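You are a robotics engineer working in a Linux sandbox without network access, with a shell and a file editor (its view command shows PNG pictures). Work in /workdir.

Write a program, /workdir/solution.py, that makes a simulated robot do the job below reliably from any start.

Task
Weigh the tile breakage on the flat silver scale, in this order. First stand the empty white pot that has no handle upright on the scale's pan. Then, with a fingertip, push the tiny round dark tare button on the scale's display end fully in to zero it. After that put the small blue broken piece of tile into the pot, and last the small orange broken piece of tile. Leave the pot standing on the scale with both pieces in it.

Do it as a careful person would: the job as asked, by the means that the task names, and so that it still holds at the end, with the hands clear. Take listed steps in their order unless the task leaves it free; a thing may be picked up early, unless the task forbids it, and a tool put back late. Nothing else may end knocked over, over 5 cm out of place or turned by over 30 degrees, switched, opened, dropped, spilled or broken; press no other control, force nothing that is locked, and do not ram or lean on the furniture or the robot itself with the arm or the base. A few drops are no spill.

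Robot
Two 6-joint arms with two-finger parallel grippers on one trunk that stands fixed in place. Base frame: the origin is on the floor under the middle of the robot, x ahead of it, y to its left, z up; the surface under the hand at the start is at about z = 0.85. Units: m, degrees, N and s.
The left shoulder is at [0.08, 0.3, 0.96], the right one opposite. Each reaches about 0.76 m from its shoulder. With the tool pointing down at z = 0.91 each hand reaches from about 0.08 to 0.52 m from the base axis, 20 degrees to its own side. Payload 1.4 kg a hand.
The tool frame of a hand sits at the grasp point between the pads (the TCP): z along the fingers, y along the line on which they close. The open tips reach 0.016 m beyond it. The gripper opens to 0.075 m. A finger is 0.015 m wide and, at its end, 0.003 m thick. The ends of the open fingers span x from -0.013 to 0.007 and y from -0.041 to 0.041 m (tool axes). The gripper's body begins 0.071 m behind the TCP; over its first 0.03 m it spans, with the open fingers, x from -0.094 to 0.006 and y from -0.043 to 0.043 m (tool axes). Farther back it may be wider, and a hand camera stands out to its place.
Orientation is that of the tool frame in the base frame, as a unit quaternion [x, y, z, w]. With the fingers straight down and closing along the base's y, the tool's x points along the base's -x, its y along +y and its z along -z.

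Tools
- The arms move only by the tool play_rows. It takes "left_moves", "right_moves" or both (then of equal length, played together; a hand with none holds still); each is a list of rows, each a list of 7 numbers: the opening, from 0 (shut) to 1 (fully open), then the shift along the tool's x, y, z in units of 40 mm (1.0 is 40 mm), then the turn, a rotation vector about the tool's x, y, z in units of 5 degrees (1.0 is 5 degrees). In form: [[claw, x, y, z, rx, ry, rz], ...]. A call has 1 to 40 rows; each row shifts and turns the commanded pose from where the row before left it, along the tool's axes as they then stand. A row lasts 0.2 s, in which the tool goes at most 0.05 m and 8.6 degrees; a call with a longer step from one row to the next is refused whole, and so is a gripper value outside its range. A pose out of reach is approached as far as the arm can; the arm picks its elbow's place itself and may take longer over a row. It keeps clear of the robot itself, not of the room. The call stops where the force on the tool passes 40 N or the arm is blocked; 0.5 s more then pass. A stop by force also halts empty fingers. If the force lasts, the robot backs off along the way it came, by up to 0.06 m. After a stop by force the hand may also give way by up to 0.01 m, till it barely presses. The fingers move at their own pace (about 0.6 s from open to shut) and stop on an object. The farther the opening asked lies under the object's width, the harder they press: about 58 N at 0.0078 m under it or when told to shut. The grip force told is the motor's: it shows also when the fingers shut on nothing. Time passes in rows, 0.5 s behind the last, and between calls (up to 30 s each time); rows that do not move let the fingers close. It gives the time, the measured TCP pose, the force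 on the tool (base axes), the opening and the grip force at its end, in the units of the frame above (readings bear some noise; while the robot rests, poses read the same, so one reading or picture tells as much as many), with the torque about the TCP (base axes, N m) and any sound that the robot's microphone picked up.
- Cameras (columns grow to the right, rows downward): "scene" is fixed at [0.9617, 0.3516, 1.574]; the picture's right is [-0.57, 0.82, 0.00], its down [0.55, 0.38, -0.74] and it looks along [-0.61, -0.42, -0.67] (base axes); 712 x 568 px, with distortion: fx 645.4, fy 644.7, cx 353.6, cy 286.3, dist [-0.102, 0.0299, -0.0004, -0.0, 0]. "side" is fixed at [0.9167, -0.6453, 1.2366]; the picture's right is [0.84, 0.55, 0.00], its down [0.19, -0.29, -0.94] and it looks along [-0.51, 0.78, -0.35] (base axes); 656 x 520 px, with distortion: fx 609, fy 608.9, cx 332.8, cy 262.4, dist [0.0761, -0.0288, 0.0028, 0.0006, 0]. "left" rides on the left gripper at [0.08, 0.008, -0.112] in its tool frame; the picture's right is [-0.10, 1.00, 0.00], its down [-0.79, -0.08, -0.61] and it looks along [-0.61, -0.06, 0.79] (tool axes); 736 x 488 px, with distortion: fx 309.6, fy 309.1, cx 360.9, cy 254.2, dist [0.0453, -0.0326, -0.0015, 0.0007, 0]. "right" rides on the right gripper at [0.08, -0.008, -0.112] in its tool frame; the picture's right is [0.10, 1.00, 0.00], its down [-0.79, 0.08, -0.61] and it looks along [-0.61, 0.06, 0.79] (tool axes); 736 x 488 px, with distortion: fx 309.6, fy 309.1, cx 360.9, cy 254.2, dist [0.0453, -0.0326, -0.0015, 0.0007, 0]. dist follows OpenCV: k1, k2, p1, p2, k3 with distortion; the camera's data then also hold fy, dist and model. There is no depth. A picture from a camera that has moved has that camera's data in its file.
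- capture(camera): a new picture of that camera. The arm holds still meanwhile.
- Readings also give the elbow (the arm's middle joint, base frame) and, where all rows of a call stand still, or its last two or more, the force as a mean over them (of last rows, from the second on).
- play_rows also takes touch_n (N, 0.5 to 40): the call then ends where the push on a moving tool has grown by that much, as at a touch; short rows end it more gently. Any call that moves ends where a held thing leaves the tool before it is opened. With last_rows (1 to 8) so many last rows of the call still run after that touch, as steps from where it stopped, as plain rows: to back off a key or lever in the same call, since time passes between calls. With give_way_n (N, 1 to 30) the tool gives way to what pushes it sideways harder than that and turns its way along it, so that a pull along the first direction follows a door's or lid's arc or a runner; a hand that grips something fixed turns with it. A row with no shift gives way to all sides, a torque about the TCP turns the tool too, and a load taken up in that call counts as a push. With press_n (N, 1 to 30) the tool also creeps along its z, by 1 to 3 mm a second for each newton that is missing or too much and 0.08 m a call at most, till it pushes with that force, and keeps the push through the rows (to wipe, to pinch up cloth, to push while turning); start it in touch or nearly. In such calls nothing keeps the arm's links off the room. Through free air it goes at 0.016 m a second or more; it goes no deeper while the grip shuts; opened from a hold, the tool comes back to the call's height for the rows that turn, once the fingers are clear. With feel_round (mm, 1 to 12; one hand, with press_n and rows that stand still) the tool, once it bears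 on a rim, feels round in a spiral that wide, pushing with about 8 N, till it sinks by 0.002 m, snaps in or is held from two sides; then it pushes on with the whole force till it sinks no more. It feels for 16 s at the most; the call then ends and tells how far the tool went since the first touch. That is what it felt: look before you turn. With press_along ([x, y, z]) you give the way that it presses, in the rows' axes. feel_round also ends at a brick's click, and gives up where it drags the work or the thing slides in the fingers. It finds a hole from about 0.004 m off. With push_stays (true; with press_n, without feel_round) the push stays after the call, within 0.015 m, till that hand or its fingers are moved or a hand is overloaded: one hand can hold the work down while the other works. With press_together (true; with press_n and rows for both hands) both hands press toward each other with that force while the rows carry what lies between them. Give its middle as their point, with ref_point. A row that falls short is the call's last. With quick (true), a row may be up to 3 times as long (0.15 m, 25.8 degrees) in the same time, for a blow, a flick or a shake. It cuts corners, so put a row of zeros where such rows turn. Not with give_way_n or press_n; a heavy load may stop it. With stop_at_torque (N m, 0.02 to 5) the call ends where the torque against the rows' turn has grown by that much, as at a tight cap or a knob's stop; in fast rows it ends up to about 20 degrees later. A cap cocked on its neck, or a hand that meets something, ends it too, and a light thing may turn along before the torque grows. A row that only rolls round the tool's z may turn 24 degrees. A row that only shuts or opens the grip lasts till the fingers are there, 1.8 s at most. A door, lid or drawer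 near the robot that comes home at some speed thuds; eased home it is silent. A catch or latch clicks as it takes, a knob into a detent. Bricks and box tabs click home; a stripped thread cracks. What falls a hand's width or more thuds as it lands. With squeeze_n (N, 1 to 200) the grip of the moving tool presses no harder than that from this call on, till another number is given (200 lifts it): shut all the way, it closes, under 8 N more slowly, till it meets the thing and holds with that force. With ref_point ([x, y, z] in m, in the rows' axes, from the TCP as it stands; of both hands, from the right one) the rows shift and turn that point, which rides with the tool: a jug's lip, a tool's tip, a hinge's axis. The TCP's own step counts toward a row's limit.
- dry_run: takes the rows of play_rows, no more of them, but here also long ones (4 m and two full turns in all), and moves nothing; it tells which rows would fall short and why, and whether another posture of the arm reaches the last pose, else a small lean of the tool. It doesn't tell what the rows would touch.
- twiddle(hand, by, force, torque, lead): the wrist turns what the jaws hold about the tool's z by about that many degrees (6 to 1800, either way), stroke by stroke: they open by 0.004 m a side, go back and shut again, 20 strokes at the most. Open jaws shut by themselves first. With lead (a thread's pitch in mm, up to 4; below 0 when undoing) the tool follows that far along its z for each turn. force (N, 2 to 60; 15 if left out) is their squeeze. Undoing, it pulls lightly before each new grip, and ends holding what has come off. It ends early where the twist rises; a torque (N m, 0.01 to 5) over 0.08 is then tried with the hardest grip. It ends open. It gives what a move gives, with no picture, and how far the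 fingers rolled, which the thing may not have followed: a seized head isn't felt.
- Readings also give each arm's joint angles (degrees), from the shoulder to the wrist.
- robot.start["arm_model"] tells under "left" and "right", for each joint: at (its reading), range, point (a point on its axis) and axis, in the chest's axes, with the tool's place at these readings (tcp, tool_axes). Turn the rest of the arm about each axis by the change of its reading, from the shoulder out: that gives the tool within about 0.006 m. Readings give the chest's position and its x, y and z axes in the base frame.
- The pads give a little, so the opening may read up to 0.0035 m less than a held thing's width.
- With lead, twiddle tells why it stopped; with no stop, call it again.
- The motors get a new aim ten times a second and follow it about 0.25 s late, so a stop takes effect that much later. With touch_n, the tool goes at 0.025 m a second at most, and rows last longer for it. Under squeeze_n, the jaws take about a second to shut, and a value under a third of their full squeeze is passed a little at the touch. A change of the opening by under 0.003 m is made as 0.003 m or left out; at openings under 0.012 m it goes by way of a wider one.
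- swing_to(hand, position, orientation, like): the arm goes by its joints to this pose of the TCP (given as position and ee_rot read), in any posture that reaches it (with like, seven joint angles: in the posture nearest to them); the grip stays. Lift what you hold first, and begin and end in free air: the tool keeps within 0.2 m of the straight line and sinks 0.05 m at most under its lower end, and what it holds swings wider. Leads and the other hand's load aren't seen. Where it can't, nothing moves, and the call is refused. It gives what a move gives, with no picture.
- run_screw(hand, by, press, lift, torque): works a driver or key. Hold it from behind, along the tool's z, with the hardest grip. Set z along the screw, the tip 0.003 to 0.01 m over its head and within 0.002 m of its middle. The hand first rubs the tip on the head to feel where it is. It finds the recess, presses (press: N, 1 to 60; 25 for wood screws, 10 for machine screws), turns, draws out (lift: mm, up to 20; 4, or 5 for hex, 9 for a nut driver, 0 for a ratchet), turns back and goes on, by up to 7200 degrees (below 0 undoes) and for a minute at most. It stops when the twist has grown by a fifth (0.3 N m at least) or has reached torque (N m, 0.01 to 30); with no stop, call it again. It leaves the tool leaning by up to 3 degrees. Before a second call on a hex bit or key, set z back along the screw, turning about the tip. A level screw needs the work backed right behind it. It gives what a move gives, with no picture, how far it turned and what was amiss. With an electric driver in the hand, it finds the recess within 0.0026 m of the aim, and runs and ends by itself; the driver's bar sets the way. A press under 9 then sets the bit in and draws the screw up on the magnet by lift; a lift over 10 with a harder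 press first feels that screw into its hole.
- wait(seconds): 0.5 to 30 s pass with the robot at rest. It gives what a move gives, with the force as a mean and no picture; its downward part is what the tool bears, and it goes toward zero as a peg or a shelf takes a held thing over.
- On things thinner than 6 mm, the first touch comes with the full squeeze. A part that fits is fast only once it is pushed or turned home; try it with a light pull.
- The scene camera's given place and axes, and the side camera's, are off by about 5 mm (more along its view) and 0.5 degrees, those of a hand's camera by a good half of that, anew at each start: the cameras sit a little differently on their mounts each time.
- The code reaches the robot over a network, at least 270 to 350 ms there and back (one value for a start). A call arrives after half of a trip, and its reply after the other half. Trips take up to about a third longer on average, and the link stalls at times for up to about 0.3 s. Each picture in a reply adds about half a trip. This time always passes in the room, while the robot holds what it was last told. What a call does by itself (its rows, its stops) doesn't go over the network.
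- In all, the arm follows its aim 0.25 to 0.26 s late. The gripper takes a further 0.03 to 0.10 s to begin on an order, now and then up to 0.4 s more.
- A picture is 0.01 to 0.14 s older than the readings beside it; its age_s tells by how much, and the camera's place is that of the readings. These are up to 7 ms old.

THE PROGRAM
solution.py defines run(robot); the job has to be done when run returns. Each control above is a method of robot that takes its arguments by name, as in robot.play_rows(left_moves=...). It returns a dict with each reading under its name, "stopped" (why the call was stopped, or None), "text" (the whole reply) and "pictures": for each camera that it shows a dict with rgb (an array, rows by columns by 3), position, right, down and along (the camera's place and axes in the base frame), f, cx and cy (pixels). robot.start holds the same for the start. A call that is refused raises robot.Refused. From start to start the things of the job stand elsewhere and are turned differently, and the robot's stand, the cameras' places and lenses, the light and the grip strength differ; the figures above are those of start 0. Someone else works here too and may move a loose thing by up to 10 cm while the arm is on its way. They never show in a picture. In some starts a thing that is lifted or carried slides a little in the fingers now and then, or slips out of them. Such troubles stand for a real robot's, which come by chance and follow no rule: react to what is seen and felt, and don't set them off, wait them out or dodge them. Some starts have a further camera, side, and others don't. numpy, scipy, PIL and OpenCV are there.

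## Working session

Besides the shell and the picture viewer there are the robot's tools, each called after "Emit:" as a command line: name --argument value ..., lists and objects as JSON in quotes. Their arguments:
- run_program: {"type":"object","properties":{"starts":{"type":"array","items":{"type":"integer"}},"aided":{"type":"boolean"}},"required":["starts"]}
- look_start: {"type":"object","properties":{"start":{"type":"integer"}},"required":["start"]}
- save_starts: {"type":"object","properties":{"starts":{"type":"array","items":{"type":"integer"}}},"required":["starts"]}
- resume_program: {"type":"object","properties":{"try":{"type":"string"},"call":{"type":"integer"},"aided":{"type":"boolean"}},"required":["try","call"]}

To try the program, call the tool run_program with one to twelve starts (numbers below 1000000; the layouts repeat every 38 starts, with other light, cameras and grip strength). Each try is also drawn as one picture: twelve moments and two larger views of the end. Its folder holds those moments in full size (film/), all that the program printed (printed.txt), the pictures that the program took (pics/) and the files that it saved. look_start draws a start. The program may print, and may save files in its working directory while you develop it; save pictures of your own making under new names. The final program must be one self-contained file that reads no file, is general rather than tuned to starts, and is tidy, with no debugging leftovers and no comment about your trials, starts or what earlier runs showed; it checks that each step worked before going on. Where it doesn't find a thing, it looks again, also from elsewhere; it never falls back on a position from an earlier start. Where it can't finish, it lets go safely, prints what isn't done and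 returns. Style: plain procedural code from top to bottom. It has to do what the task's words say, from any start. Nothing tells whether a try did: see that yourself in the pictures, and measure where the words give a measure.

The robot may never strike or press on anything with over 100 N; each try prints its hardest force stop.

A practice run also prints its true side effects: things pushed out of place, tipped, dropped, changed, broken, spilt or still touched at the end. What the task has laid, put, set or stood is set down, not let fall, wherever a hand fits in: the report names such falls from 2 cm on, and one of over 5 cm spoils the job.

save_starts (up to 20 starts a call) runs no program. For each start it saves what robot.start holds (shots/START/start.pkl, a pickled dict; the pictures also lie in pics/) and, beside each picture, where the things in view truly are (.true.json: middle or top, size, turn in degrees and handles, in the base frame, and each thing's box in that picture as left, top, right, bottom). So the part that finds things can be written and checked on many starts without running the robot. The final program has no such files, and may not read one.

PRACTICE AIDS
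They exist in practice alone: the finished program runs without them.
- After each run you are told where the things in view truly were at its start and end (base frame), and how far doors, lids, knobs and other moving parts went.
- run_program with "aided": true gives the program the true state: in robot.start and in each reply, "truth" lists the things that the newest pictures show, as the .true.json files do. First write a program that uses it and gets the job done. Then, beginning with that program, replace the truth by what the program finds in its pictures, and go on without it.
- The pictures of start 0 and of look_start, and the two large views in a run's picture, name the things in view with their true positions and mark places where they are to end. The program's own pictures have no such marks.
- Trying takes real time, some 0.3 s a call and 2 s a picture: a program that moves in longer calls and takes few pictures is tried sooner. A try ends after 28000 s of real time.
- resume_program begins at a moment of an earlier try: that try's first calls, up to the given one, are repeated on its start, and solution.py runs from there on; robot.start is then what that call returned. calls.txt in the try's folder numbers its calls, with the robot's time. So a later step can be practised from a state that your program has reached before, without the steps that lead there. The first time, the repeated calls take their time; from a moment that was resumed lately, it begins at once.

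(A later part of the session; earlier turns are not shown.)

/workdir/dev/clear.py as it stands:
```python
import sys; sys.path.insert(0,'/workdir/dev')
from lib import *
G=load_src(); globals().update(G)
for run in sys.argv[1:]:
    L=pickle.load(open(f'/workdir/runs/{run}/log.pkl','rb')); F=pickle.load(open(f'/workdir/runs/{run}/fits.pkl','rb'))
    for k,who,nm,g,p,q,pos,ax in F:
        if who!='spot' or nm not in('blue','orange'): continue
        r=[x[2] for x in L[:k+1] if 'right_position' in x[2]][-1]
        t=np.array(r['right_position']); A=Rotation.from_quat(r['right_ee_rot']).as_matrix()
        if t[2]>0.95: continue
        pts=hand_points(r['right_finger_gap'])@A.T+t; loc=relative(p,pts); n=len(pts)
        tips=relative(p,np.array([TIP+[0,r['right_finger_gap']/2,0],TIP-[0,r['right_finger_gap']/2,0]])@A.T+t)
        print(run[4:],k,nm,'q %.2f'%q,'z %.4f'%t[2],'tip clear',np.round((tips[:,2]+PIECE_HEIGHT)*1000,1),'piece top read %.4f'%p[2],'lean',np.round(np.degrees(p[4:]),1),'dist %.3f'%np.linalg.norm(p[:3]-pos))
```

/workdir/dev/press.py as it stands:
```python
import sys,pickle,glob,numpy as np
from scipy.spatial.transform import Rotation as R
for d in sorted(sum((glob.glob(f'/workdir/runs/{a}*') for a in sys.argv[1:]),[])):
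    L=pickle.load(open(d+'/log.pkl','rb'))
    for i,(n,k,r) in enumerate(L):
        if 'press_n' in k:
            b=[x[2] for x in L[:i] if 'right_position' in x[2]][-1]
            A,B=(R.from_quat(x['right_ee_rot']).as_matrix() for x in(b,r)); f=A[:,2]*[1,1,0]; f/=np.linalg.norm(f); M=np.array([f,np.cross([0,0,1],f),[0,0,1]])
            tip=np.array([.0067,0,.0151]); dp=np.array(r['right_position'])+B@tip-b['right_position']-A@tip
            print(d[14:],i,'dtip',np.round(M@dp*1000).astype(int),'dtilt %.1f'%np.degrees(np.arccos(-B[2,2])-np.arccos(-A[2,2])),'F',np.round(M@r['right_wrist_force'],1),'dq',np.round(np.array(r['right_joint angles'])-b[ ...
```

Emit:
run_program --starts '[8,14,17,18,22,24]' --aided true

```text
start 8: the program ran to its end; ended at 215 s after 114 calls; force stops 0; side effects: none; picture: runs/010_start8/film.png
truly, at the start (base frame, m): mixing pot middle [0.515, 0.182, 0.908], turned -26.0 degrees; kitchen scale pan top [0.558, -0.1, 0.868], turned -90.0 degrees; kitchen scale tare button middle [0.454, -0.155, 0.869], slid to -0.0 (shut 0.0, open 0.002); broken tile piece middle [0.598, -0.261, 0.859], turned 17.0 degrees; broken tile piece middle [0.628, -0.349, 0.859], turned -137.0 degrees; kitchen scale middle [0.54, -0.1, 0.859], turned -90.0 degrees; tool drawer middle [0.638, 0.425, 0.698], slid to 0.0 (shut 0.0, open 0.36); cloth drawer middle [0.638, -0.12, 0.698], slid to 0.0 (shut 0.0, open 0.36); sanding block middle [0.75, -0.42, 0.865], turned -5.0 degrees; flower tile middle [0.77, -0.2, 0.859], turned -92.0 degrees; hand mould middle [0.79, 0.27, 0.867], turned -90.0 degrees; unpressed blue-faced cake middle [0.77, 0.5, 0.863], turned -87.0 degrees; sample drawer middle [0.638, -0.59, 0.698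], slid to 0.0 (shut 0.0, open 0.36); sponge middle [0.74, -0.55, 0.866]
truly, at the end (base frame, m): mixing pot middle [0.563, -0.098, 0.926], turned -63.0 degrees; kitchen scale pan top [0.558, -0.1, 0.868], turned -90.0 degrees; kitchen scale tare button middle [0.454, -0.155, 0.869], slid to -0.0 (shut 0.0, open 0.002); broken tile piece middle [0.56, -0.088, 0.881], turned 22.0 degrees; broken tile piece middle [0.558, -0.106, 0.899], turned -164.0 degrees
truly, parts that move: kitchen scale tare button slides from 0 (shut) to 2 (open) mm: -0 at the start, -0 to 2 on the way, -0 at the end; tool drawer slides from 0 (shut) to 360 (open) mm: 0 at the start, 0 to 0 on the way, 0 at the end; cloth drawer slides from 0 (shut) to 360 (open) mm: 0 at the start, 0 to 0 on the way, 0 at the end; sample drawer slides from 0 (shut) to 360 (open) mm: 0 at the start, 0 to 0 on the way, 0 at the end

start 14: the program ran to its end; ended at 294 s after 160 calls; force stops 0; side effects: none; picture: runs/010_start14/film.png
truly, at the start (base frame, m): mixing pot middle [0.501, 0.267, 0.908], turned 2.0 degrees; kitchen scale pan top [0.558, -0.05, 0.868], turned -90.0 degrees; kitchen scale tare button middle [0.454, -0.105, 0.869], slid to -0.0 (shut 0.0, open 0.002); broken tile piece middle [0.573, -0.257, 0.859], turned -1.0 degrees; broken tile piece middle [0.595, -0.342, 0.859], turned 120.0 degrees; kitchen scale middle [0.54, -0.05, 0.859], turned -90.0 degrees; sanding block middle [0.75, -0.37, 0.865], turned -5.0 degrees; cloth drawer middle [0.638, -0.07, 0.698], slid to 0.0 (shut 0.0, open 0.36); sample drawer middle [0.638, -0.54, 0.698], slid to 0.0 (shut 0.0, open 0.36); sponge middle [0.74, -0.5, 0.866]; flower tile middle [0.77,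 -0.15, 0.859], turned -92.0 degrees; tool drawer middle [0.638, 0.475, 0.698], slid to 0.0 (shut 0.0, open 0.36); paint brush middle [0.57, -0.7, 0.858], turned -85.0 degrees
truly, at the end (base frame, m): mixing pot middle [0.559, -0.049, 0.926], turned -50.0 degrees; kitchen scale pan top [0.558, -0.05, 0.868], turned -90.0 degrees; kitchen scale tare button middle [0.454, -0.105, 0.869], slid to -0.0 (shut 0.0, open 0.002); broken tile piece middle [0.561, -0.05, 0.881], turned 25.0 degrees; broken tile piece middle [0.556, -0.043, 0.899], turned -170.0 degrees; paint brush middle [0.57, -0.7, 0.858], turned -85.0 degrees
truly, parts that move: kitchen scale tare button slides from 0 (shut) to 2 (open) mm: -0 at the start, -0 to 2 on the way, -0 at the end; cloth drawer slides from 0 (shut) to 360 (open) mm: 0 at the start, 0 to 0 on the way, 0 at the end; sample drawer slides from 0 (shut) to 360 (open) mm: 0 at the start, 0 to 0 on the way, 0 at the end; tool drawer slides from 0 (shut) to 360 (open) mm: 0 at the start, 0 to 0 on the way, 0 at the end
Setback: the pot is not to be seen in the hand

start 17: the program ran to its end; ended at 259 s after 144 calls; force stops 0; side effects: none; picture: runs/010_start17/film.png
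truly, at the start (base frame, m): mixing pot middle [0.523, 0.214, 0.908], turned -88.0 degrees; kitchen scale pan top [0.608, -0.05, 0.868], turned -90.0 degrees; kitchen scale tare button middle [0.504, -0.105, 0.869], slid to -0.0 (shut 0.0, open 0.002); broken tile piece middle [0.531, -0.297, 0.859], turned -132.0 degrees; broken tile piece middle [0.688, -0.308, 0.859], turned 30.0 degrees; kitchen scale middle [0.59, -0.05, 0.859], turned -90.0 degrees; sanding block middle [0.8, -0.37, 0.865], turned -5.0 degrees; cloth drawer middle [0.688, -0.07, 0.698], slid to 0.0 (shut 0.0, open 0.36); sample drawer middle [0.688, -0.54, 0.698], slid to 0.0 (shut 0.0, open 0.36); sponge middle [0.79, -0.5, 0.866]; flower tile middle [0.82, -0.15, 0.859], turned -92.0 degrees
truly, at the end (base frame, m): mixing pot middle [0.613, -0.047, 0.926], turned -132.0 degrees; kitchen scale pan top [0.608, -0.05, 0.868], turned -90.0 degrees; kitchen scale tare button middle [0.504, -0.105, 0.869], slid to -0.0 (shut 0.0, open 0.002); broken tile piece middle [0.615, -0.05, 0.881], turned -165.0 degrees; broken tile piece middle [0.609, -0.045, 0.899], turned 23.0 degrees
truly, parts that move: kitchen scale tare button slides from 0 (shut) to 2 (open) mm: -0 at the start, -0 to 2 on the way, -0 at the end; cloth drawer slides from 0 (shut) to 360 (open) mm: 0 at the start, 0 to 0 on the way, 0 at the end; sample drawer slides from 0 (shut) to 360 (open) mm: 0 at the start, 0 to 0 on the way, 0 at the end; tool drawer slides from 0 (shut) to 360 (open) mm: 0 at the start, 0 to 0 on the way, 0 at the end
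Setback: stopped in row 6 (left hand): the held thing left the tool; the commanded pose is now the measured one

start 18: the program ran to its end; ended at 209 s after 124 calls; force stops 0; side effects: none; picture: runs/010_start18/film.png
truly, at the start (base frame, m): mixing pot middle [0.612, 0.123, 0.908], turned -118.0 degrees; kitchen scale pan top [0.558, -0.05, 0.868], turned -90.0 degrees; kitchen scale tare button middle [0.454, -0.105, 0.869], slid to -0.0 (shut 0.0, open 0.002); broken tile piece middle [0.508, -0.18, 0.859], turned -10.0 degrees; broken tile piece middle [0.627, -0.317, 0.859], turned 3.0 degrees; kitchen scale middle [0.54, -0.05, 0.859], turned -90.0 degrees; tool drawer middle [0.638, 0.475, 0.698], slid to 0.0 (shut 0.0, open 0.36); sanding block middle [0.75, -0.37, 0.865], turned -5.0 degrees; cloth drawer middle [0.638, -0.07, 0.698], slid to 0.0 (shut 0.0, open 0.36); sample drawer middle [0.638, -0.54, 0.698], slid to 0.0 (shut 0.0, open 0.36); hand mould middle [0.79, 0.32, 0.867], turned -90.0 degrees; sponge middle [0.74, -0.5, 0.866]; flower tile middle [0.77, -0.15, 0.859], turned -92.0 degrees; ring stencil middle [0.78, 0.1, 0.883], turned -86.0 degrees; paint brush middle [0.57, -0.7, 0.858], turned -85.0 degrees; unpressed blue-faced cake middle [0.77, 0.55, 0.863], turned -87.0 degrees
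truly, at the end (base frame, m): mixing pot middle [0.563, -0.046, 0.926], turned -140.0 degrees; kitchen scale pan top [0.558, -0.05, 0.868], turned -90.0 degrees; kitchen scale tare button middle [0.454, -0.105, 0.869], slid to -0.0 (shut 0.0, open 0.002); broken tile piece middle [0.566, -0.03, 0.881], turned 5.0 degrees; broken tile piece middle [0.567, -0.05, 0.902], turned 32.0 degrees; paint brush middle [0.57, -0.7, 0.858], turned -85.0 degrees
truly, parts that move: kitchen scale tare button slides from 0 (shut) to 2 (open) mm: -0 at the start, -0 to 2 on the way, -0 at the end; tool drawer slides from 0 (shut) to 360 (open) mm: 0 at the start, 0 to 0 on the way, 0 at the end; cloth drawer slides from 0 (shut) to 360 (open) mm: 0 at the start, 0 to 0 on the way, 0 at the end; sample drawer slides from 0 (shut) to 360 (open) mm: 0 at the start, 0 to 0 on the way, 0 at the end

start 22: the program ran to its end; ended at 278 s after 153 calls; force stops 0; side effects: none; picture: runs/010_start22/film.png
truly, at the start (base frame, m): mixing pot middle [0.446, 0.213, 0.908], turned -167.0 degrees; kitchen scale pan top [0.508, -0.05, 0.868], turned -90.0 degrees; kitchen scale tare button middle [0.404, -0.105, 0.869], slid to -0.0 (shut 0.0, open 0.002); broken tile piece middle [0.442, -0.202, 0.859], turned 103.0 degrees; broken tile piece middle [0.506, -0.361, 0.859], turned -29.0 degrees; hand mould middle [0.74, 0.32, 0.867], turned -90.0 degrees; kitchen scale middle [0.49, -0.05, 0.859], turned -90.0 degrees; ring stencil middle [0.73, 0.1, 0.883], turned -86.0 degrees; sanding block middle [0.7, -0.37, 0.865], turned -5.0 degrees; unpressed blue-faced cake middle [0.72, 0.55, 0.863], turned -87.0 degrees; cloth drawer middle [0.588, -0.07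, 0.698], slid to 0.0 (shut 0.0, open 0.36); sponge middle [0.69, -0.5, 0.866]; flower tile middle [0.72, -0.15, 0.859], turned -92.0 degrees; sample drawer middle [0.588, -0.54, 0.698], slid to 0.0 (shut 0.0, open 0.36); paint brush middle [0.52, -0.7, 0.858], turned -85.0 degrees
truly, at the end (base frame, m): mixing pot middle [0.517, -0.046, 0.926], turned 156.0 degrees; kitchen scale pan top [0.507, -0.05, 0.868], turned -90.0 degrees; kitchen scale tare button middle [0.403, -0.105, 0.869], slid to -0.0 (shut 0.0, open 0.002); broken tile piece middle [0.514, -0.049, 0.881], turned -158.0 degrees; broken tile piece middle [0.512, -0.046, 0.899], turned 25.0 degrees; paint brush middle [0.52, -0.7, 0.858], turned -85.0 degrees
truly, parts that move: kitchen scale tare button slides from 0 (shut) to 2 (open) mm: -0 at the start, -0 to 2 on the way, -0 at the end; cloth drawer slides from 0 (shut) to 360 (open) mm: 0 at the start, 0 to 0 on the way, 0 at the end; sample drawer slides from 0 (shut) to 360 (open) mm: 0 at the start, 0 to 0 on the way, 0 at the end; tool drawer slides from 0 (shut) to 360 (open) mm: 0 at the start, 0 to 0 on the way, 0 at the end

start 24: the program ran to its end; ended at 201 s after 110 calls; force stops 0; side effects: none; picture: runs/010_start24/film.png
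truly, at the start (base frame, m): mixing pot middle [0.507, 0.268, 0.908], turned 38.0 degrees; kitchen scale pan top [0.558, 0.0, 0.868], turned -90.0 degrees; kitchen scale tare button middle [0.454, -0.055, 0.869], slid to -0.0 (shut 0.0, open 0.002); broken tile piece middle [0.456, -0.143, 0.859], turned -1.0 degrees; broken tile piece middle [0.601, -0.192, 0.859], turned -2.0 degrees; kitchen scale middle [0.54, 0.0, 0.859], turned -90.0 degrees; sanding block middle [0.75, -0.32, 0.865], turned -5.0 degrees; sample drawer middle [0.638, -0.49, 0.698], slid to 0.0 (shut 0.0, open 0.36); sponge middle [0.74, -0.45, 0.866]; paint brush middle [0.57, -0.65, 0.858], turned -85.0 degrees; cloth drawer middle [0.638, -0.02, 0.698], slid to 0.0 (shut 0.0, open 0.36); flower tile middle [0.77, -0.1, 0.859], turned -92.0 degrees; tool drawer middle [0.638, 0.525, 0.698], slid to 0.0 (shut 0.0, open 0.36)
truly, at the end (base frame, m): mixing pot middle [0.561, 0.004, 0.926], turned 5.0 degrees; kitchen scale pan top [0.558, 0.0, 0.868], turned -90.0 degrees; kitchen scale tare button middle [0.454, -0.055, 0.869], slid to -0.0 (shut 0.0, open 0.002); broken tile piece middle [0.56, 0.011, 0.881], turned 39.0 degrees; broken tile piece middle [0.56, 0.004, 0.899], turned 30.0 degrees; paint brush middle [0.57, -0.65, 0.858], turned -85.0 degrees
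truly, parts that move: kitchen scale tare button slides from 0 (shut) to 2 (open) mm: -0 at the start, -0 to 2 on the way, -0 at the end; sample drawer slides from 0 (shut) to 360 (open) mm: 0 at the start, 0 to 0 on the way, 0 at the end; cloth drawer slides from 0 (shut) to 360 (open) mm: 0 at the start, 0 to 0 on the way, 0 at the end; tool drawer slides from 0 (shut) to 360 (open) mm: 0 at the start, 0 to 0 on the way, 0 at the end
```

```bash
cd /workdir; cut -c1-170 runs/010_start14/notes.txt; echo; cut -c1-170 runs/010_start22/notes.txt
```

```text
[8] search pot [([0.502, 0.261], 0.91), ([0.796, -0.335], 0.3), ([0.467, -0.055], 0.29)]
[8] search pot [([0.507, 0.276], 0.85), ([0.84, -0.456], 0.42), ([0.771, -0.425], 0.38)]
[8] search scale [([0.537, -0.057], 0.83), ([0.537, -0.057], 0.83), ([0.793, 0.303], 0.51)]
[8] search scale [([0.856, -0.52], 0.52), ([0.849, -0.574], 0.49), ([0.786, -0.196], 0.48)]
[8] search blue piece [([0.566, -0.265], 0.7), ([0.56, -0.265], 0.49), ([0.725, 0.034], 0.44)]
[8] search blue piece [([0.579, -0.257], 0.72), ([0.573, -0.261], 0.69), ([0.786, -0.528], 0.62)]
[8] search orange piece [([0.59, -0.353], 0.86), ([0.594, -0.358], 0.57), ([0.769, -0.374], 0.42)]
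[8] search orange piece [([0.604, -0.349], 0.73), ([0.604, -0.35], 0.72), ([0.611, -0.353], 0.62)]
[10] fit spot scale q 0.90 moved [5.5, 10.5, -0.5] yaw 0.9 lean [0.4, 0.1]
[11] fit spot scale q 0.90 moved [0.5, 0.3, -0.6] yaw -0.0 lean [0.5, 0.0]
[11] fit spot pot q 0.40 moved [63.6, 58.5, -30.3] yaw -2.0 lean [2.6, -0.1]
[11] search pot [([0.577, -0.009], 0.37), ([0.463, -0.113], 0.26), ([0.736, 0.073], 0.15)]
[11] pot_is_on_pan False False
[13] fit spot pot q 0.94 moved [-4.5, 0.8, -8.2] yaw -1.2 lean [-1.2, 1.5]
[17] fit spot pot q 0.93 moved [1.9, 4.4, -1.8] yaw 2.0 lean [-0.9, 0.9]
[20] fit spot pot q 0.85 moved [0.4, -0.1, -0.4] yaw -3.4 lean [-0.7, 0.9]
[20] close_in pot tilt 45
[24] set_fingers left 0.0 0.0048
[28] fit spot scale q 0.80 moved [-0.2, -0.0, 0.5] yaw 0.1 lean [0.8, -0.0]
[28] fit stand_pot pot q 0.90 moved [-6.6, 2.7, -0.7] yaw -3.6 lean [-0.4, -1.8]
[30] fit spot scale q 0.80 moved [0.1, -0.0, 0.0] yaw -0.0 lean [0.8, -0.2]
[30] fit stand_pot pot q 0.83 moved [-7.6, 1.7, -1.1] yaw -1.2 lean [0.1, -1.6]
[37] fit spot scale q 0.82 moved [0.5, -0.2, -0.4] yaw -0.3 lean [0.8, -0.2]
[37] fit spot pot q 0.94 moved [-0.6, 1.0, 1.6] yaw -2.2 lean [0.2, 0.1]
[37] pot_is_on_pan True [-0.0011, -0.0003, 0.0016]
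[37] same_figures False 0.2127 std 0.2476 0.2234
[38] set_fingers right 0.0 0.0
[41] fit spot scale q 0.75 moved [-0.4, -2.2, 4.1] yaw -0.9 lean [0.1, -0.1]
[44] fit spot scale q 0.69 moved [-1.3, 0.1, -0.6] yaw -0.0 lean [0.1, -0.2]
[44] close_in scale tilt 39
[45] HEARD ['heard: click']
[50] fit spot scale q 0.79 moved [1.2, 2.2, -9.1] yaw 1.7 lean [1.0, 2.8]
[50] fit spot pot q 0.94 moved [-56.1, 12.6, 7.2] yaw -2.7 lean [0.2, 0.1]
[50] pot_is_on_pan False [-0.0507, 0.0124, 0.0043]
[52] fit spot pot q 0.89 moved [-3.3, 2.8, -2.0] yaw -2.0 lean [-0.7, 1.7]
[55] fit spot pot q 0.91 moved [5.5, 3.1, -2.3] yaw -3.3 lean [-0.6, 0.9]
[58] fit spot pot q 0.86 moved [0.5, -0.1, -0.4] yaw 2.9 lean [-0.7, 0.9]
[58] close_in pot tilt 47
[61] set_fingers left 0.0 0.0048
[65] fit spot scale q 0.83 moved [-0.0, -0.6, 3.7] yaw -0.4 lean [0.9, 0.7]
[65] fit stand_pot pot q 0.45 moved [-2.7, 0.4, 14.7] yaw -1.3 lean [-2.2, -1.4]
[79] fit spot scale q 0.82 moved [0.4, -0.2, 0.5] yaw -0.0 lean [0.8, 0.0]
[79] fit spot pot q 0.36 moved [31.8, 28.8, -2.6] yaw -2.0 lean [-3.4, 11.3]
[79] search pot [([0.507, -0.026], 0.88), ([0.466, -0.102], 0.27), ([0.738, 0.092], 0.11)]
[79] pot_is_on_pan False [-0.053, 0.021, 0.0018]
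[81] fit spot pot q 0.92 moved [-3.1, 3.2, -2.4] yaw -1.2 lean [-0.7, 1.7]
[84] fit spot pot q 0.92 moved [5.1, 3.2, -1.7] yaw 3.7 lean [-0.2, 0.9]
[86] fit spot pot q 0.80 moved [1.1, 0.5, -0.9] yaw 2.5 lean [-0.5, 0.8]
[86] close_in pot tilt 44
[90] set_fingers left 0.0 0.0046
[93] fit spot scale q 0.81 moved [-0.5, -0.6, 0.8] yaw -0.0 lean [0.9, 0.2]
[93] fit stand_pot pot q 0.91 moved [-5.5, -2.0, -0.0] yaw 0.0 lean [0.6, -0.7]
[95] fit spot scale q 0.80 moved [0.3, -0.1, 0.5] yaw -0.2 lean [0.7, -0.4]
[95] fit stand_pot pot q 0.86 moved [-8.4, -5.2, -1.5] yaw 0.0 lean [1.6, 0.3]
[102] fit spot scale q 0.83 moved [0.6, 0.3, -1.7] yaw 0.1 lean [0.9, 0.2]
[102] fit spot pot q 0.94 moved [-3.5, -2.0, 2.4] yaw 0.2 lean [0.2, 0.0]
[102] pot_is_on_pan True [-0.0031, -0.0035, 0.0025]
[102] same_figures True 0.9965 std 0.229 0.2234
[104] fit spot blue q 0.80 moved [-1.2, -4.3, -4.4] yaw -0.6 lean [0.4, -2.6]
[104] fit spot blueF q 0.47 moved [-1.0, -4.5, -10.7] yaw 179.5 lean [-1.8, -0.1]
[104] fit spot orange q 0.74 moved [9.1, 3.5, -1.1] yaw 361.0 lean [-0.3, -0.2]
[104] fit spot orangeF q 0.49 moved [18.0, 3.1, -7.4] yaw 299.4 lean [0.8, -0.5]
[104] plan_pinch open 0.0638 tilt 20 roll 0 dir 90
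[108] fit spot blue q 0.71 moved [6.5, 2.2, 6.7] yaw 0.1 lean [-0.5, -0.0]
[111] fit spot blue q 0.68 moved [-0.9, 1.9, 0.9] yaw 0.3 lean [-1.1, 0.2]
[111] close_in blue piece tilt 20
[112] set_fingers right 0.0 0.0428
[115] fit held_corners blue q 0.72 moved [2.6, -2.7, -3.9] yaw 0.1 lean [0.1, -1.7]
[115] deepest_place [-0.006, 0.0, -0.0011] lowest -0.0373
[117] fit spot pot q 0.80 moved [1.3, -0.5, 3.0] yaw -2.3 lean [0.1, -0.1]
[121] fit spot pot q 0.83 moved [0.5, -0.1, 0.3] yaw -2.2 lean [0.1, -0.2]
[121] close_in pot tilt 42
[128] fit spot scale q 0.84 moved [-0.7, 0.5, 1.2] yaw 0.1 lean [0.8, 0.0]
[128] fit spot pot q 0.94 moved [-2.8, -1.8, 1.7] yaw -0.3 lean [0.2, 0.0]
[128] pot_is_on_pan True [-0.0029, -0.0029, 0.0017]
[128] same_figures False 0.2096 std 0.2589 0.2234
[130] fit spot orange q 0.78 moved [0.8, -3.0, 0.7] yaw 359.9 lean [-0.5, -0.7]
[130] fit spot orangeF q 0.48 moved [5.4, -2.9, -0.3] yaw 298.5 lean [0.5, -0.7]
[130] plan_pinch open 0.0638 tilt 26 roll 0 dir -90
[134] fit spot orange q 0.73 moved [2.7, -1.0, 2.6] yaw -0.3 lean [-1.3, 0.0]
[139] fit spot orange q 0.75 moved [0.3, -1.0, 0.9] yaw -0.3 lean [-0.7, 0.1]
[139] close_in orange piece tilt 25
[140] set_fingers right 0.0 0.0428
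[143] fit held_corners orange q 0.67 moved [2.3, -1.9, -0.6] yaw -1.4 lean [-2.2, -0.6]
[143] deepest_place [-0.016, -0.01, 0.0078] lowest -0.0188
[146] fit spot pot q 0.92 moved [1.4, -0.2, 2.1] yaw 3.3 lean [-0.0, -0.0]
[151] fit spot pot q 0.88 moved [0.9, -2.6, 0.1] yaw -2.0 lean [0.2, -0.3]
[151] close_in pot tilt 43
[159] fit spot scale q 0.82 moved [0.5, -0.3, -0.7] yaw -0.1 lean [0.7, -0.1]
[159] fit spot pot q 0.95 moved [-2.3, -1.0, 1.9] yaw -1.2 lean [0.1, 0.0]
[159] pot_is_on_pan True [-0.0026, -0.002, 0.0019]
[159] same_figures False 0.2856 std 0.2642 0.2589

[8] search pot [([0.447, 0.213], 0.9), ([0.778, 0.063], 0.31), ([0.763, 0.451], 0.28)]
[8] search pot [([0.446, 0.211], 0.94), ([0.421, 0.115], 0.32), ([0.811, 0.018], 0.26)]
[8] search scale [([0.487, -0.047], 0.89), ([0.753, 0.307], 0.5), ([0.742, 0.138], 0.46)]
[8] search scale [([0.487, -0.049], 0.84), ([0.518, -0.05], 0.48), ([0.265, 0.3], 0.43)]
[8] search blue piece [([0.439, -0.202], 0.72), ([0.44, -0.208], 0.57), ([0.658, -0.494], 0.44)]
[8] search blue piece [([0.437, -0.202], 0.72), ([0.439, -0.21], 0.5), ([0.439, -0.21], 0.5)]
[8] search orange piece [([0.502, -0.357], 0.79), ([0.496, -0.354], 0.58), ([0.655, -0.378], 0.49)]
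[8] search orange piece [([0.498, -0.358], 0.83), ([0.498, -0.358], 0.83), ([0.497, -0.36], 0.52)]
[10] fit spot scale q 0.87 moved [0.3, -16.0, -11.0] yaw 1.9 lean [-2.7, 2.1]
[11] fit spot scale q 0.86 moved [-0.3, -0.6, 0.4] yaw -0.2 lean [-2.8, 2.1]
[11] fit spot pot q 0.42 moved [65.9, 58.9, -39.7] yaw -3.0 lean [-0.0, 1.8]
[11] search pot [([0.437, 0.196], 0.59), ([0.429, -0.114], 0.31), ([0.691, -0.158], 0.16)]
[11] pot_is_on_pan False False
[13] fit spot pot q 0.92 moved [-2.1, 3.6, -3.8] yaw -2.0 lean [1.2, 0.9]
[17] fit spot pot q 0.93 moved [1.4, 1.0, -1.7] yaw -2.8 lean [1.3, 0.3]
[20] fit spot pot q 0.86 moved [0.7, 0.6, -0.8] yaw 0.2 lean [1.2, 0.5]
[20] close_in pot tilt 39
[25] set_fingers left 0.0 0.0038
[29] fit spot scale q 0.77 moved [0.6, 0.7, -0.8] yaw 0.2 lean [-2.4, 2.0]
[29] fit stand_pot pot q 0.73 moved [-5.8, -1.8, -3.4] yaw -4.0 lean [-4.4, 1.7]
[32] fit spot scale q 0.76 moved [-0.4, 0.0, 0.7] yaw 0.2 lean [-2.4, 1.9]
[32] fit stand_pot pot q 0.80 moved [-7.1, -4.1, -3.1] yaw 0.2 lean [-4.9, 1.4]
[40] fit spot scale q 0.80 moved [1.0, -0.5, -0.2] yaw -0.4 lean [-2.6, 1.4]
[40] fit spot pot q 0.94 moved [0.3, -1.6, 1.2] yaw -3.4 lean [-3.0, 2.1]
[40] pot_is_on_pan True [-0.001, -0.0024, 0.0011]
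[40] same_figures False 0.1983 std 0.2449 0.2257
[41] set_fingers right 0.0 0.0
[44] fit spot scale q 0.72 moved [1.2, -1.6, -0.4] yaw -1.4 lean [-3.1, 2.2]
[47] fit spot scale q 0.70 moved [-1.7, -0.7, -1.0] yaw -0.1 lean [-3.0, 2.0]
[47] close_in scale tilt 35
[53] fit spot scale q 0.80 moved [-2.8, 2.0, -0.7] yaw 1.5 lean [-2.5, 1.3]
[53] fit spot pot q 0.92 moved [-33.1, -3.9, 1.4] yaw -2.5 lean [-3.0, 2.3]
[53] pot_is_on_pan False [-0.0353, -0.0041, 0.0005]
[55] fit spot pot q 0.90 moved [-2.0, 6.6, 5.7] yaw 1.1 lean [0.9, -0.1]
[58] fit spot pot q 0.92 moved [4.0, 0.2, -0.8] yaw -1.8 lean [0.9, -0.3]
[62] fit spot pot q 0.83 moved [-0.0, -1.0, -0.3] yaw -0.5 lean [1.0, -0.5]
[62] close_in pot tilt 37
[67] set_fingers left 0.0 0.0046
[70] fit spot scale q 0.79 moved [0.3, 0.2, -1.0] yaw -0.0 lean [-2.1, 1.7]
[70] fit stand_pot pot q 0.75 moved [-5.9, -3.5, -4.9] yaw -2.0 lean [-4.5, 3.5]
[72] fit spot scale q 0.78 moved [-0.5, 0.1, -0.5] yaw 0.2 lean [-2.3, 2.3]
[72] fit stand_pot pot q 0.80 moved [-7.7, -3.4, -2.6] yaw -0.3 lean [-3.4, 4.0]
[76] fit spot scale q 0.80 moved [0.5, -0.5, 1.1] yaw -0.3 lean [-2.7, 1.3]
[76] fit stand_pot pot q 0.79 moved [-8.0, -1.5, -4.7] yaw -2.2 lean [-3.4, 3.0]
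[83] fit spot scale q 0.82 moved [-0.3, -0.1, -0.8] yaw 0.0 lean [-2.5, 2.2]
[83] fit spot pot q 0.92 moved [6.5, 2.4, 1.0] yaw -2.7 lean [-3.0, 2.2]
[83] pot_is_on_pan True [0.0065, 0.0013, 0.0014]
[83] same_figures False 0.0734 std 0.2151 0.2257
[84] set_fingers right 0.0 0.0
[87] fit spot scale q 0.78 moved [1.0, -2.1, -0.8] yaw -1.3 lean [-3.0, 2.2]
[90] fit spot scale q 0.76 moved [-2.3, 1.0, -0.6] yaw 0.0 lean [-3.0, 2.1]
[90] close_in scale tilt 35
[91] HEARD ['heard: click']
[96] fit spot scale q 0.82 moved [0.2, 1.0, 0.2] yaw 1.7 lean [-2.4, 2.5]
[96] fit spot pot q 0.92 moved [6.3, 2.3, 1.4] yaw -0.4 lean [-2.9, 2.3]
[96] pot_is_on_pan True [0.0067, 0.0011, 0.0018]
[96] same_figures True 0.9966 std 0.2248 0.2257
[98] fit spot blue q 0.73 moved [6.2, -5.5, -11.1] yaw 0.4 lean [-3.1, 1.2]
[98] fit spot blueF q 0.49 moved [9.7, -13.7, -13.1] yaw 195.0 lean [-1.5, 1.4]
[98] fit spot orange q 0.79 moved [13.0, -7.2, -9.4] yaw 0.3 lean [-4.1, 1.8]
[98] fit spot orangeF q 0.55 moved [13.9, -8.0, -14.9] yaw 181.2 lean [-3.7, 3.0]
[98] plan_pinch open 0.0638 tilt 20 roll 0 dir -90
[102] fit spot blue q 0.66 moved [2.2, -2.5, 8.3] yaw 1.7 lean [-3.6, 2.6]
[105] fit spot blue q 0.65 moved [0.1, -0.7, 1.5] yaw 0.2 lean [-2.4, 3.4]
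[105] close_in blue piece tilt 21
[106] set_fingers right 0.0 0.0428
[109] fit held_corners blue q 0.71 moved [1.4, -2.7, -2.6] yaw -1.0 lean [-4.0, 2.9]
[109] deepest_place [-0.014, -0.008, 0.0034] lowest -0.0273
[112] fit spot pot q 0.87 moved [3.3, -0.3, -0.6] yaw -5.4 lean [-3.0, 2.1]
[117] fit spot pot q 0.82 moved [-0.2, -1.0, -0.1] yaw -2.7 lean [-2.9, 1.9]
[117] close_in pot tilt 31
[120] HEARD ['heard: thud']
[124] fit spot scale q 0.82 moved [0.8, 0.1, -0.3] yaw -0.1 lean [-2.5, 2.6]
[124] fit spot pot q 0.94 moved [5.5, 1.5, 2.2] yaw -2.5 lean [-2.9, 2.2]
[124] pot_is_on_pan True [0.0061, 0.0004, 0.0026]
[124] same_figures False 0.1939 std 0.2625 0.2257
[126] fit spot orange q 0.67 moved [-5.6, 5.8, 3.9] yaw 1.6 lean [-2.0, 2.5]
[126] fit spot orangeF q 0.51 moved [-8.5, 7.0, -1.0] yaw 188.6 lean [-4.0, 2.6]
[126] plan_pinch open 0.0638 tilt 20 roll 0 dir 90
[130] fit spot orange q 0.77 moved [1.0, -1.6, 6.3] yaw -0.8 lean [-2.1, 2.3]
[133] fit spot orange q 0.73 moved [2.1, -2.1, -0.5] yaw 0.2 lean [-2.4, 2.2]
[133] close_in orange piece tilt 19
[134] set_fingers right 0.0 0.0427
[137] fit held_corners orange q 0.73 moved [1.9, 0.4, -2.4] yaw 1.4 lean [-1.4, 1.8]
[137] deepest_place [-0.008, -0.002, -0.0033] lowest -0.0343
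[139] fit spot pot q 0.87 moved [3.3, -0.5, -1.6] yaw 0.2 lean [-3.1, 2.2]
[144] fit spot pot q 0.83 moved [0.8, -1.9, 1.0] yaw 1.8 lean [-2.9, 1.9]
[144] close_in pot tilt 30
[152] fit spot scale q 0.82 moved [-0.4, -0.2, -0.5] yaw 0.0 lean [-2.3, 2.7]
[152] fit spot pot q 0.93 moved [5.5, 2.0, 2.4] yaw -3.8 lean [-2.9, 2.3]
[152] pot_is_on_pan True [0.0063, 0.0005, 0.0027]
[152] same_figures False 0.3727 std 0.2302 0.2625
```

```bash
cd /workdir; python3 dev/press.py 010; python3 dev/clear.py runs/010_start*; cat dev/tr.py; cat dev/calls.py
```

```text
010_start14 45 dtip [  4   0 -14] dtilt 2.6 F [-1.7 -0.2  7.7] dq [-0.1  0.7  4.1 -7.5  0.1] True
010_start17 83 dtip [  2   0 -11] dtilt 2.0 F [-0.3  0.7  7.3] dq [ 0.   0.2  3.5 -5.8  0. ] True
010_start18 58 dtip [  0   0 -14] dtilt 1.5 F [-0.1 -0.4  7.9] dq [ 0.1  0.6  3.5 -5.4  0.2] True
010_start22 48 dtip [ 12   0 -15] dtilt 4.0 F [0.9 0.  4.4] dq [ 0.   1.4  4.1 -9.5  0.1] False
010_start22 91 dtip [  2   0 -14] dtilt 2.0 F [-1.  -0.4  7.1] dq [ 0.1  0.7  3.7 -6.4  0.1] True
010_start24 47 dtip [  2   1 -13] dtilt 2.0 F [ 0.1 -0.7  7. ] dq [ 0.1  0.4  3.7 -6.   0.3] True
010_start8 53 dtip [  5  -1 -14] dtilt 2.7 F [-2.5  0.4  7.2] dq [ 0.   0.7  4.  -7.5  0.3] True
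import sys,pickle
L=pickle.load(open(f'/workdir/runs/{sys.argv[1]}/log.pkl','rb')); last={}
for i,(n,k,r) in enumerate(L):
    for j,t in enumerate([t for t in r.get('truth') or [] if any(w in t['name'] for w in('mixing','piece'))or t['name']=='kitchen scale']):
        key=(t['name'],tuple(t['centre']),t.get('yaw'),t.get('tilt'))
        if key not in last: last[key]=1; print(i,t['name'][:12],t['centre'],t.get('yaw'),t.get('tilt'),end=' | ')
print()
import sys,pickle,numpy as np
from scipy.spatial.transform import Rotation as R
L=pickle.load(open(f'/workdir/runs/{sys.argv[1]}/log.pkl','rb')); a,b=int(sys.argv[2]),int(sys.argv[3])
for i,(n,k,r) in enumerate(L):
    if not a<=i<=b: continue
    if n=='capture': print(i,'cap',k['camera']); continue
    if n=='start': continue
    h='left' if 'left_moves' in k else 'right'; m=np.array(k.get(h+'_moves',[[0]*7]))
    A=R.from_quat(r[h+'_ee_rot']).as_matrix()
    extra=[l for l in r['text'].split('chest axes')[1].split('\n')[1:] if l.strip()]
    print(i,h[0],len(m),'rows len %.0f turn %.0f'%(np.linalg.norm(m[:,1:4],axis=1).sum()*40,np.linalg.norm(m[:,4:],axis=1).sum()*5),'p',r[h+'_position'],'tilt %.0f hd %.0f'%(np.degrees(np.arccos(-A[2,2])),np.degrees(np.arctan2(-A[0,1],A[1,1]))),'gap',r[h+'_finger_gap'],'F',r[h+'_wrist_force'],'q',np.round(r[h+'_joint angles']).astype(int).tolist(),*[e[:150] for e in extra])Traceback (most recent call last):
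  File "/workdir/dev/clear.py", line 5, in <module>
    L=pickle.load(open(f'/workdir/runs/{run}/log.pkl','rb')); F=pickle.load(open(f'/workdir/runs/{run}/fits.pkl','rb'))
                  ~~~~^^^^^^^^^^^^^^^^^^^^^^^^^^^^^^^^^^^^^
FileNotFoundError: [Errno 2] No such file or directory: '/workdir/runs/runs/010_start14/log.pkl'
```

```bash
cd /workdir; python3 dev/tr.py 010_start14; echo; python3 dev/tr.py 010_start22; python3 dev/calls.py 010_start22 40 53;  python3 dev/calls.py 010_start14 37 50; python3 dev/clear.py 010_start8 010_start14 010_start17 010_start18 010_start22 010_start24
```

```text
0 mixing pot [0.501, 0.267, 0.908] 2.0 0 | 0 broken tile  [0.573, -0.257, 0.859] -1.0 0 | 0 broken tile  [0.595, -0.342, 0.859] 120.0 0 | 0 kitchen scal [0.54, -0.05, 0.859] -90.0 0 | 24 mixing pot [0.494, 0.27, 0.908] -7.0 1 | 25 mixing pot [0.487, 0.269, 0.935] -7.0 2 | 26 mixing pot [0.492, 0.271, 0.949] -7.0 0 | 27 mixing pot [0.562, -0.04, 0.962] -37.0 2 | 29 mixing pot [0.559, -0.046, 0.927] -37.0 1 | 31 mixing pot [0.559, -0.047, 0.927] -37.0 2 | 32 mixing pot [0.561, -0.047, 0.926] -37.0 0 | 40 mixing pot [0.508, -0.037, 0.926] -36.0 0 | 45 mixing pot [0.51, -0.035, 0.926] -36.0 0 | 61 mixing pot [0.508, -0.026, 0.926] -45.0 1 | 62 mixing pot [0.504, -0.024, 0.963] -45.0 1 | 63 mixing pot [0.506, -0.025, 0.969] -45.0 1 | 64 mixing pot [0.563, -0.054, 0.992] -44.0 3 | 65 mixing pot [0.561, -0.053, 0.986] -44.0 3 | 66 mixing pot [0.556, -0.05, 0.956] -44.0 1 | 67 mixing pot [0.559, -0.052, 0.978] -44.0 2 | 68 mixing pot [0.557, -0.051, 0.966] -44.0 1 | 69 mixing pot [0.506, -0.023, 0.957] -44.0 2 | 70 mixing pot [0.509, -0.027, 0.941] -45.0 1 | 71 mixing pot [0.508, -0.026, 0.93] -45.0 1 | 72 mixing pot [0.508, -0.025, 0.927] -44.0 1 | 73 mixing pot [0.508, -0.026, 0.926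] -44.0 0 | 90 mixing pot [0.504, -0.022, 0.926] -51.0 0 | 91 mixing pot [0.5, -0.02, 0.965] -51.0 1 | 92 mixing pot [0.556, -0.05, 0.975] -50.0 1 | 94 mixing pot [0.558, -0.051, 0.927] -50.0 1 | 96 mixing pot [0.558, -0.051, 0.926] -50.0 1 | 97 mixing pot [0.558, -0.05, 0.926] -50.0 0 | 112 broken tile  [0.572, -0.26, 0.859] -3.0 0 | 113 broken tile  [0.57, -0.26, 0.896] -3.0 0 | 114 broken tile  [0.576, -0.26, 1.025] -3.0 14 | 116 broken tile  [0.55, -0.05, 1.051] 22.0 23 | 117 broken tile  [0.55, -0.05, 1.052] 22.0 24 | 118 broken tile  [0.553, -0.05, 1.025] 21.0 22 | 119 broken tile  [0.553, -0.052, 1.011] 19.0 21 | 120 broken tile  [0.553, -0.051, 1.018] 19.0 22 | 122 broken tile  [0.555, -0.049, 0.991] 19.0 23 | 123 broken tile  [0.553, -0.05, 0.973] 19.0 22 | 124 broken tile  [0.561, -0.051, 0.881] 26.0 0 | 140 broken tile  [0.596, -0.342, 0.859] 119.0 0 | 141 broken tile  [0.594, -0.341, 0.887] 119.0 1 | 142 broken tile  [0.6, -0.342, 1.039] 118.0 19 | 143 broken tile  [0.6, -0.342, 1.04] 118.0 19 | 144 broken tile  [0.548, -0.059, 1.052] -158.0 18 | 145 broken tile  [0.548, -0.053, 1.043] -157.0 17 | 147 broken tile  [0.549, -0.05, 1.015] -154.0 16 | 148 broken tile  [0.55, -0.054, 1.009] -154.0 16 | 149 broken tile  [0.55, -0.054, 1.01] -154.0 16 | 150 broken tile  [0.55, -0.054, 1.016] -154.0 17 | 152 broken tile  [0.549, -0.055, 0.995] -154.0 17 | 153 broken tile  [0.55, -0.054, 0.986] -154.0 17 | 154 mixing pot [0.559, -0.049, 0.926] -50.0 0 | 154 broken tile  [0.561, -0.05, 0.881] 25.0 0 | 154 broken tile  [0.556, -0.043, 0.899] -170.0 0 | 

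0 mixing pot [0.446, 0.213, 0.908] -167.0 0 | 0 broken tile  [0.442, -0.202, 0.859] 103.0 0 | 0 broken tile  [0.506, -0.361, 0.859] -29.0 0 | 0 kitchen scal [0.49, -0.05, 0.859] -90.0 0 | 25 mixing pot [0.441, 0.216, 0.909] -174.0 2 | 26 mixing pot [0.436, 0.217, 0.938] -174.0 3 | 27 mixing pot [0.439, 0.217, 0.949] -174.0 2 | 28 mixing pot [0.509, -0.048, 0.96] 161.0 2 | 30 mixing pot [0.51, -0.049, 0.926] 160.0 1 | 31 mixing pot [0.51, -0.048, 0.927] 160.0 2 | 32 mixing pot [0.511, -0.048, 0.927] 160.0 2 | 33 mixing pot [0.51, -0.047, 0.927] 160.0 2 | 34 mixing pot [0.511, -0.049, 0.926] 161.0 0 | 43 mixing pot [0.464, -0.057, 0.926] 161.0 0 | 46 mixing pot [0.466, -0.057, 0.926] 162.0 0 | 48 mixing pot [0.475, -0.052, 0.926] 162.0 0 | 49 kitchen scal [0.489, -0.05, 0.859] -90.0 0 | 67 mixing pot [0.471, -0.048, 0.927] 155.0 2 | 68 mixing pot [0.469, -0.047, 0.97] 155.0 2 | 69 mixing pot [0.495, -0.055, 0.976] 155.0 2 | 70 mixing pot [0.494, -0.054, 0.972] 155.0 2 | 71 mixing pot [0.511, -0.042, 0.938] 156.0 2 | 73 mixing pot [0.514, -0.044, 0.928] 156.0 2 | 74 mixing pot [0.515, -0.044, 0.928] 156.0 2 | 75 mixing pot [0.517, -0.045, 0.927] 156.0 1 | 78 mixing pot [0.517, -0.046, 0.926] 156.0 0 | 106 broken tile  [0.441, -0.202, 0.859] 103.0 0 | 107 broken tile  [0.437, -0.204, 0.89] 103.0 1 | 108 broken tile  [0.446, -0.201, 1.041] 103.0 14 | 110 broken tile  [0.508, -0.051, 1.054] -156.0 16 | 111 broken tile  [0.506, -0.049, 1.045] -156.0 14 | 113 broken tile  [0.51, -0.049, 1.019] -160.0 13 | 114 broken tile  [0.509, -0.048, 1.009] -161.0 13 | 115 broken tile  [0.511, -0.047, 1.02] -161.0 14 | 116 broken tile  [0.51, -0.048, 1.016] -161.0 14 | 117 broken tile  [0.51, -0.048, 1.015] -161.0 14 | 118 broken tile  [0.508, -0.049, 0.987] -161.0 13 | 119 broken tile  [0.509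, -0.048, 0.978] -161.0 14 | 120 broken tile  [0.514, -0.049, 0.881] -158.0 0 | 134 broken tile  [0.506, -0.361, 0.859] -30.0 0 | 135 broken tile  [0.502, -0.361, 0.885] -30.0 2 | 136 broken tile  [0.508, -0.361, 1.061] -30.0 7 | 137 broken tile  [0.509, -0.361, 1.06] -30.0 7 | 138 broken tile  [0.506, -0.051, 1.046] 21.0 16 | 140 broken tile  [0.512, -0.045, 1.027] 22.0 13 | 141 broken tile  [0.511, -0.045, 1.013] 22.0 12 | 142 broken tile  [0.512, -0.045, 1.013] 22.0 12 | 143 broken tile  [0.511, -0.046, 1.012] 22.0 12 | 145 broken tile  [0.509, -0.048, 0.986] 22.0 12 | 146 broken tile  [0.511, -0.047, 0.975] 22.0 12 | 147 broken tile  [0.512, -0.046, 0.899] 25.0 0 | 
40 cap right
41 r 3 rows len 0 turn 0 p [0.337, -0.1343, 1.0514] tilt 20 hd 31 gap 0.0 F [0.4, -0.4, -0.2] q [31, 4, 0, 84, 72, 90, 0]
42 r 3 rows len 70 turn 15 p [0.4035, -0.1139, 1.0581] tilt 36 hd 29 gap 0.0 F [1.8, 0.6, 4.1] q [29, 4, 0, 87, 53, 91, -1]
43 r 7 rows len 138 turn 0 p [0.4056, -0.1116, 0.917] tilt 36 hd 29 gap 0.0 F [0.0, 0.5, 3.0] q [29, 7, 0, 117, 21, 92, 0]
44 cap right
45 r 3 rows len 19 turn 1 p [0.4055, -0.1134, 0.8974] tilt 36 hd 27 gap 0.0 F [0.1, 0.3, 1.8] q [29, 8, 0, 120, 16, 92, 0]
46 r 1 rows len 7 turn 1 p [0.4054, -0.1131, 0.8916] tilt 35 hd 27 gap 0.0 F [0.3, -0.5, 2.3] q [30, 9, 0, 120, 16, 93, 1]
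47 cap right
48 r 16 rows len 0 turn 0 p [0.4147, -0.1084, 0.8766] tilt 39 hd 27 gap 0.0 F [0.8, 0.4, 4.4] q [30, 11, 0, 124, 6, 93, 1]
49 r 3 rows len 40 turn 0 p [0.3969, -0.1186, 0.892] tilt 34 hd 27 gap 0.0 F [0.9, -0.5, -2.8] q [30, 8, 0, 121, 17, 93, 1]
50 r 8 rows len 159 turn 5 p [0.4188, -0.1081, 1.058] tilt 40 hd 26 gap 0.0 F [-1.9, -2.4, -2.2] q [29, 4, 0, 90, 46, 93, 1]
51 r 3 rows len 0 turn 0 p [0.4192, -0.1079, 1.0579] tilt 40 hd 27 gap 0.0746 F [1.4, 0.0, 0.7] q [29, 4, 0, 89, 47, 93, 1]
52 r 4 rows len 87 turn 20 p [0.3407, -0.1422, 1.0462] tilt 20 hd 29 gap 0.0746 F [-1.5, -1.8, -3.6] q [30, 4, 0, 85, 71, 90, 0]
53 cap right
37 cap right
38 r 3 rows len 0 turn 0 p [0.3816, -0.1369, 1.049] tilt 21 hd 27 gap 0.0 F [1.7, 0.0, 0.5] q [27, 12, 0, 75, 72, 90, 0]
39 r 4 rows len 77 turn 18 p [0.4527, -0.1059, 1.0512] tilt 38 hd 26 gap 0.0 F [1.8, 1.6, 2.3] q [26, 12, 0, 80, 49, 89, 0]
40 r 7 rows len 128 turn 0 p [0.4541, -0.106, 0.9278] tilt 39 hd 26 gap 0.0 F [2.1, 1.3, 2.5] q [26, 13, 0, 108, 20, 89, 0]
41 cap right
42 r 3 rows len 21 turn 1 p [0.4522, -0.1068, 0.9078] tilt 38 hd 26 gap 0.0 F [-1.1, -0.4, 1.3] q [26, 15, 0, 110, 16, 90, 1]
43 r 2 rows len 9 turn 1 p [0.4528, -0.1075, 0.8994] tilt 39 hd 25 gap 0.0 F [-1.8, -0.8, 2.5] q [26, 15, 0, 112, 14, 90, 1]
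44 cap right
45 r 16 rows len 0 turn 0 p [0.4564, -0.1063, 0.885] tilt 41 hd 25 gap 0.0 F [-1.4, -0.9, 7.7] q [26, 16, 0, 116, 6, 90, 1] heard: click
46 r 3 rows len 40 turn 0 p [0.4431, -0.1122, 0.8954] tilt 37 hd 25 gap 0.0 F [-1.1, -1.3, -3.0] q [26, 14, 0, 113, 15, 90, 1]
47 r 8 rows len 155 turn 4 p [0.4613, -0.1067, 1.0585] tilt 43 hd 24 gap 0.0 F [-1.5, -1.1, -1.6] q [26, 10, 0, 83, 44, 91, 1]
48 r 3 rows len 0 turn 0 p [0.46, -0.1065, 1.0582] tilt 42 hd 24 gap 0.0748 F [0.2, -0.7, 0.2] q [26, 10, 0, 83, 44, 91, 1]
49 r 4 rows len 73 turn 23 p [0.3898, -0.1307, 1.0506] tilt 20 hd 27 gap 0.0748 F [0.5, 0.5, 0.0] q [27, 15, 0, 71, 73, 90, 0]
50 cap right
start8 64 blue q 0.70 z 0.9077 tip clear [46.3 47.4] piece top read 0.8631 lean [4.1 3.1] dist 0.167
start8 68 blue q 0.68 z 0.8679 tip clear [7.7 7.4] piece top read 0.8621 lean [3.  2.8] dist 0.140
start8 93 orange q 0.70 z 0.9096 tip clear [46.3 49.1] piece top read 0.8658 lean [4.6 3.6] dist 0.173
start8 97 orange q 0.74 z 0.8674 tip clear [4.3 4.9] piece top read 0.8652 lean [4.9 3.4] dist 0.153
start14 108 blue q 0.71 z 0.9087 tip clear [45.2 43.6] piece top read 0.8658 lean [-0.5 -0. ] dist 0.170
start14 111 blue q 0.68 z 0.8725 tip clear [8.4 6.1] piece top read 0.8668 lean [-1.1  0.2] dist 0.141
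start14 134 orange q 0.73 z 0.9137 tip clear [50.9 47.7] piece top read 0.8661 lean [-1.3  0. ] dist 0.174
start14 139 orange q 0.75 z 0.8685 tip clear [3.7 3.1] piece top read 0.8667 lean [-0.7  0.1] dist 0.150
start17 94 blue q 0.63 z 0.9209 tip clear [55.3 54.4] piece top read 0.8687 lean [ 2.5 -2.5] dist 0.183
start17 97 blue q 0.68 z 0.8758 tip clear [9.8 8.8] piece top read 0.8686 lean [ 2.2 -1.7] dist 0.151
start17 120 orange q 0.66 z 0.9186 tip clear [46.4 43.7] piece top read 0.8764 lean [ 2.  -3.3] dist 0.152
start17 123 orange q 0.70 z 0.8792 tip clear [5.4 3.4] piece top read 0.8774 lean [ 2.8 -2.9] dist 0.138
start18 69 blue q 0.75 z 0.9206 tip clear [53.3 51.7] piece top read 0.8697 lean [ 0.2 -2.3] dist 0.170
start18 73 blue q 0.71 z 0.8739 tip clear [7.2 5.4] piece top read 0.8691 lean [ 0.2 -2.8] dist 0.137
start18 99 orange q 0.76 z 0.9175 tip clear [48.9 46.4] piece top read 0.8714 lean [-0.5 -3.5] dist 0.159
start18 103 orange q 0.73 z 0.8752 tip clear [6.  3.3] piece top read 0.8720 lean [-0.5 -3.1] dist 0.137
start22 102 blue q 0.66 z 0.9119 tip clear [50.7 49.9] piece top read 0.8638 lean [-3.6  2.6] dist 0.180
start22 105 blue q 0.65 z 0.8704 tip clear [7.9 6.8] piece top read 0.8649 lean [-2.4  3.4] dist 0.150
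start22 130 orange q 0.77 z 0.9092 tip clear [49.5 50. ] piece top read 0.8612 lean [-2.1  2.3] dist 0.166
start22 133 orange q 0.73 z 0.8685 tip clear [9.4 9.8] piece top read 0.8605 lean [-2.4  2.2] dist 0.142
start24 59 blue q 0.72 z 0.9104 tip clear [48.4 48.2] piece top read 0.8637 lean [-4.2  1.9] dist 0.165
start24 63 blue q 0.68 z 0.8680 tip clear [6.6 7. ] piece top read 0.8627 lean [-3.9  1.1] dist 0.139
start24 87 orange q 0.74 z 0.9149 tip clear [52.5 53.1] piece top read 0.8635 lean [-3.2  2. ] dist 0.167
start24 91 orange q 0.74 z 0.8681 tip clear [6.7 7. ] piece top read 0.8628 lean [-3.6  1.9] dist 0.137
```

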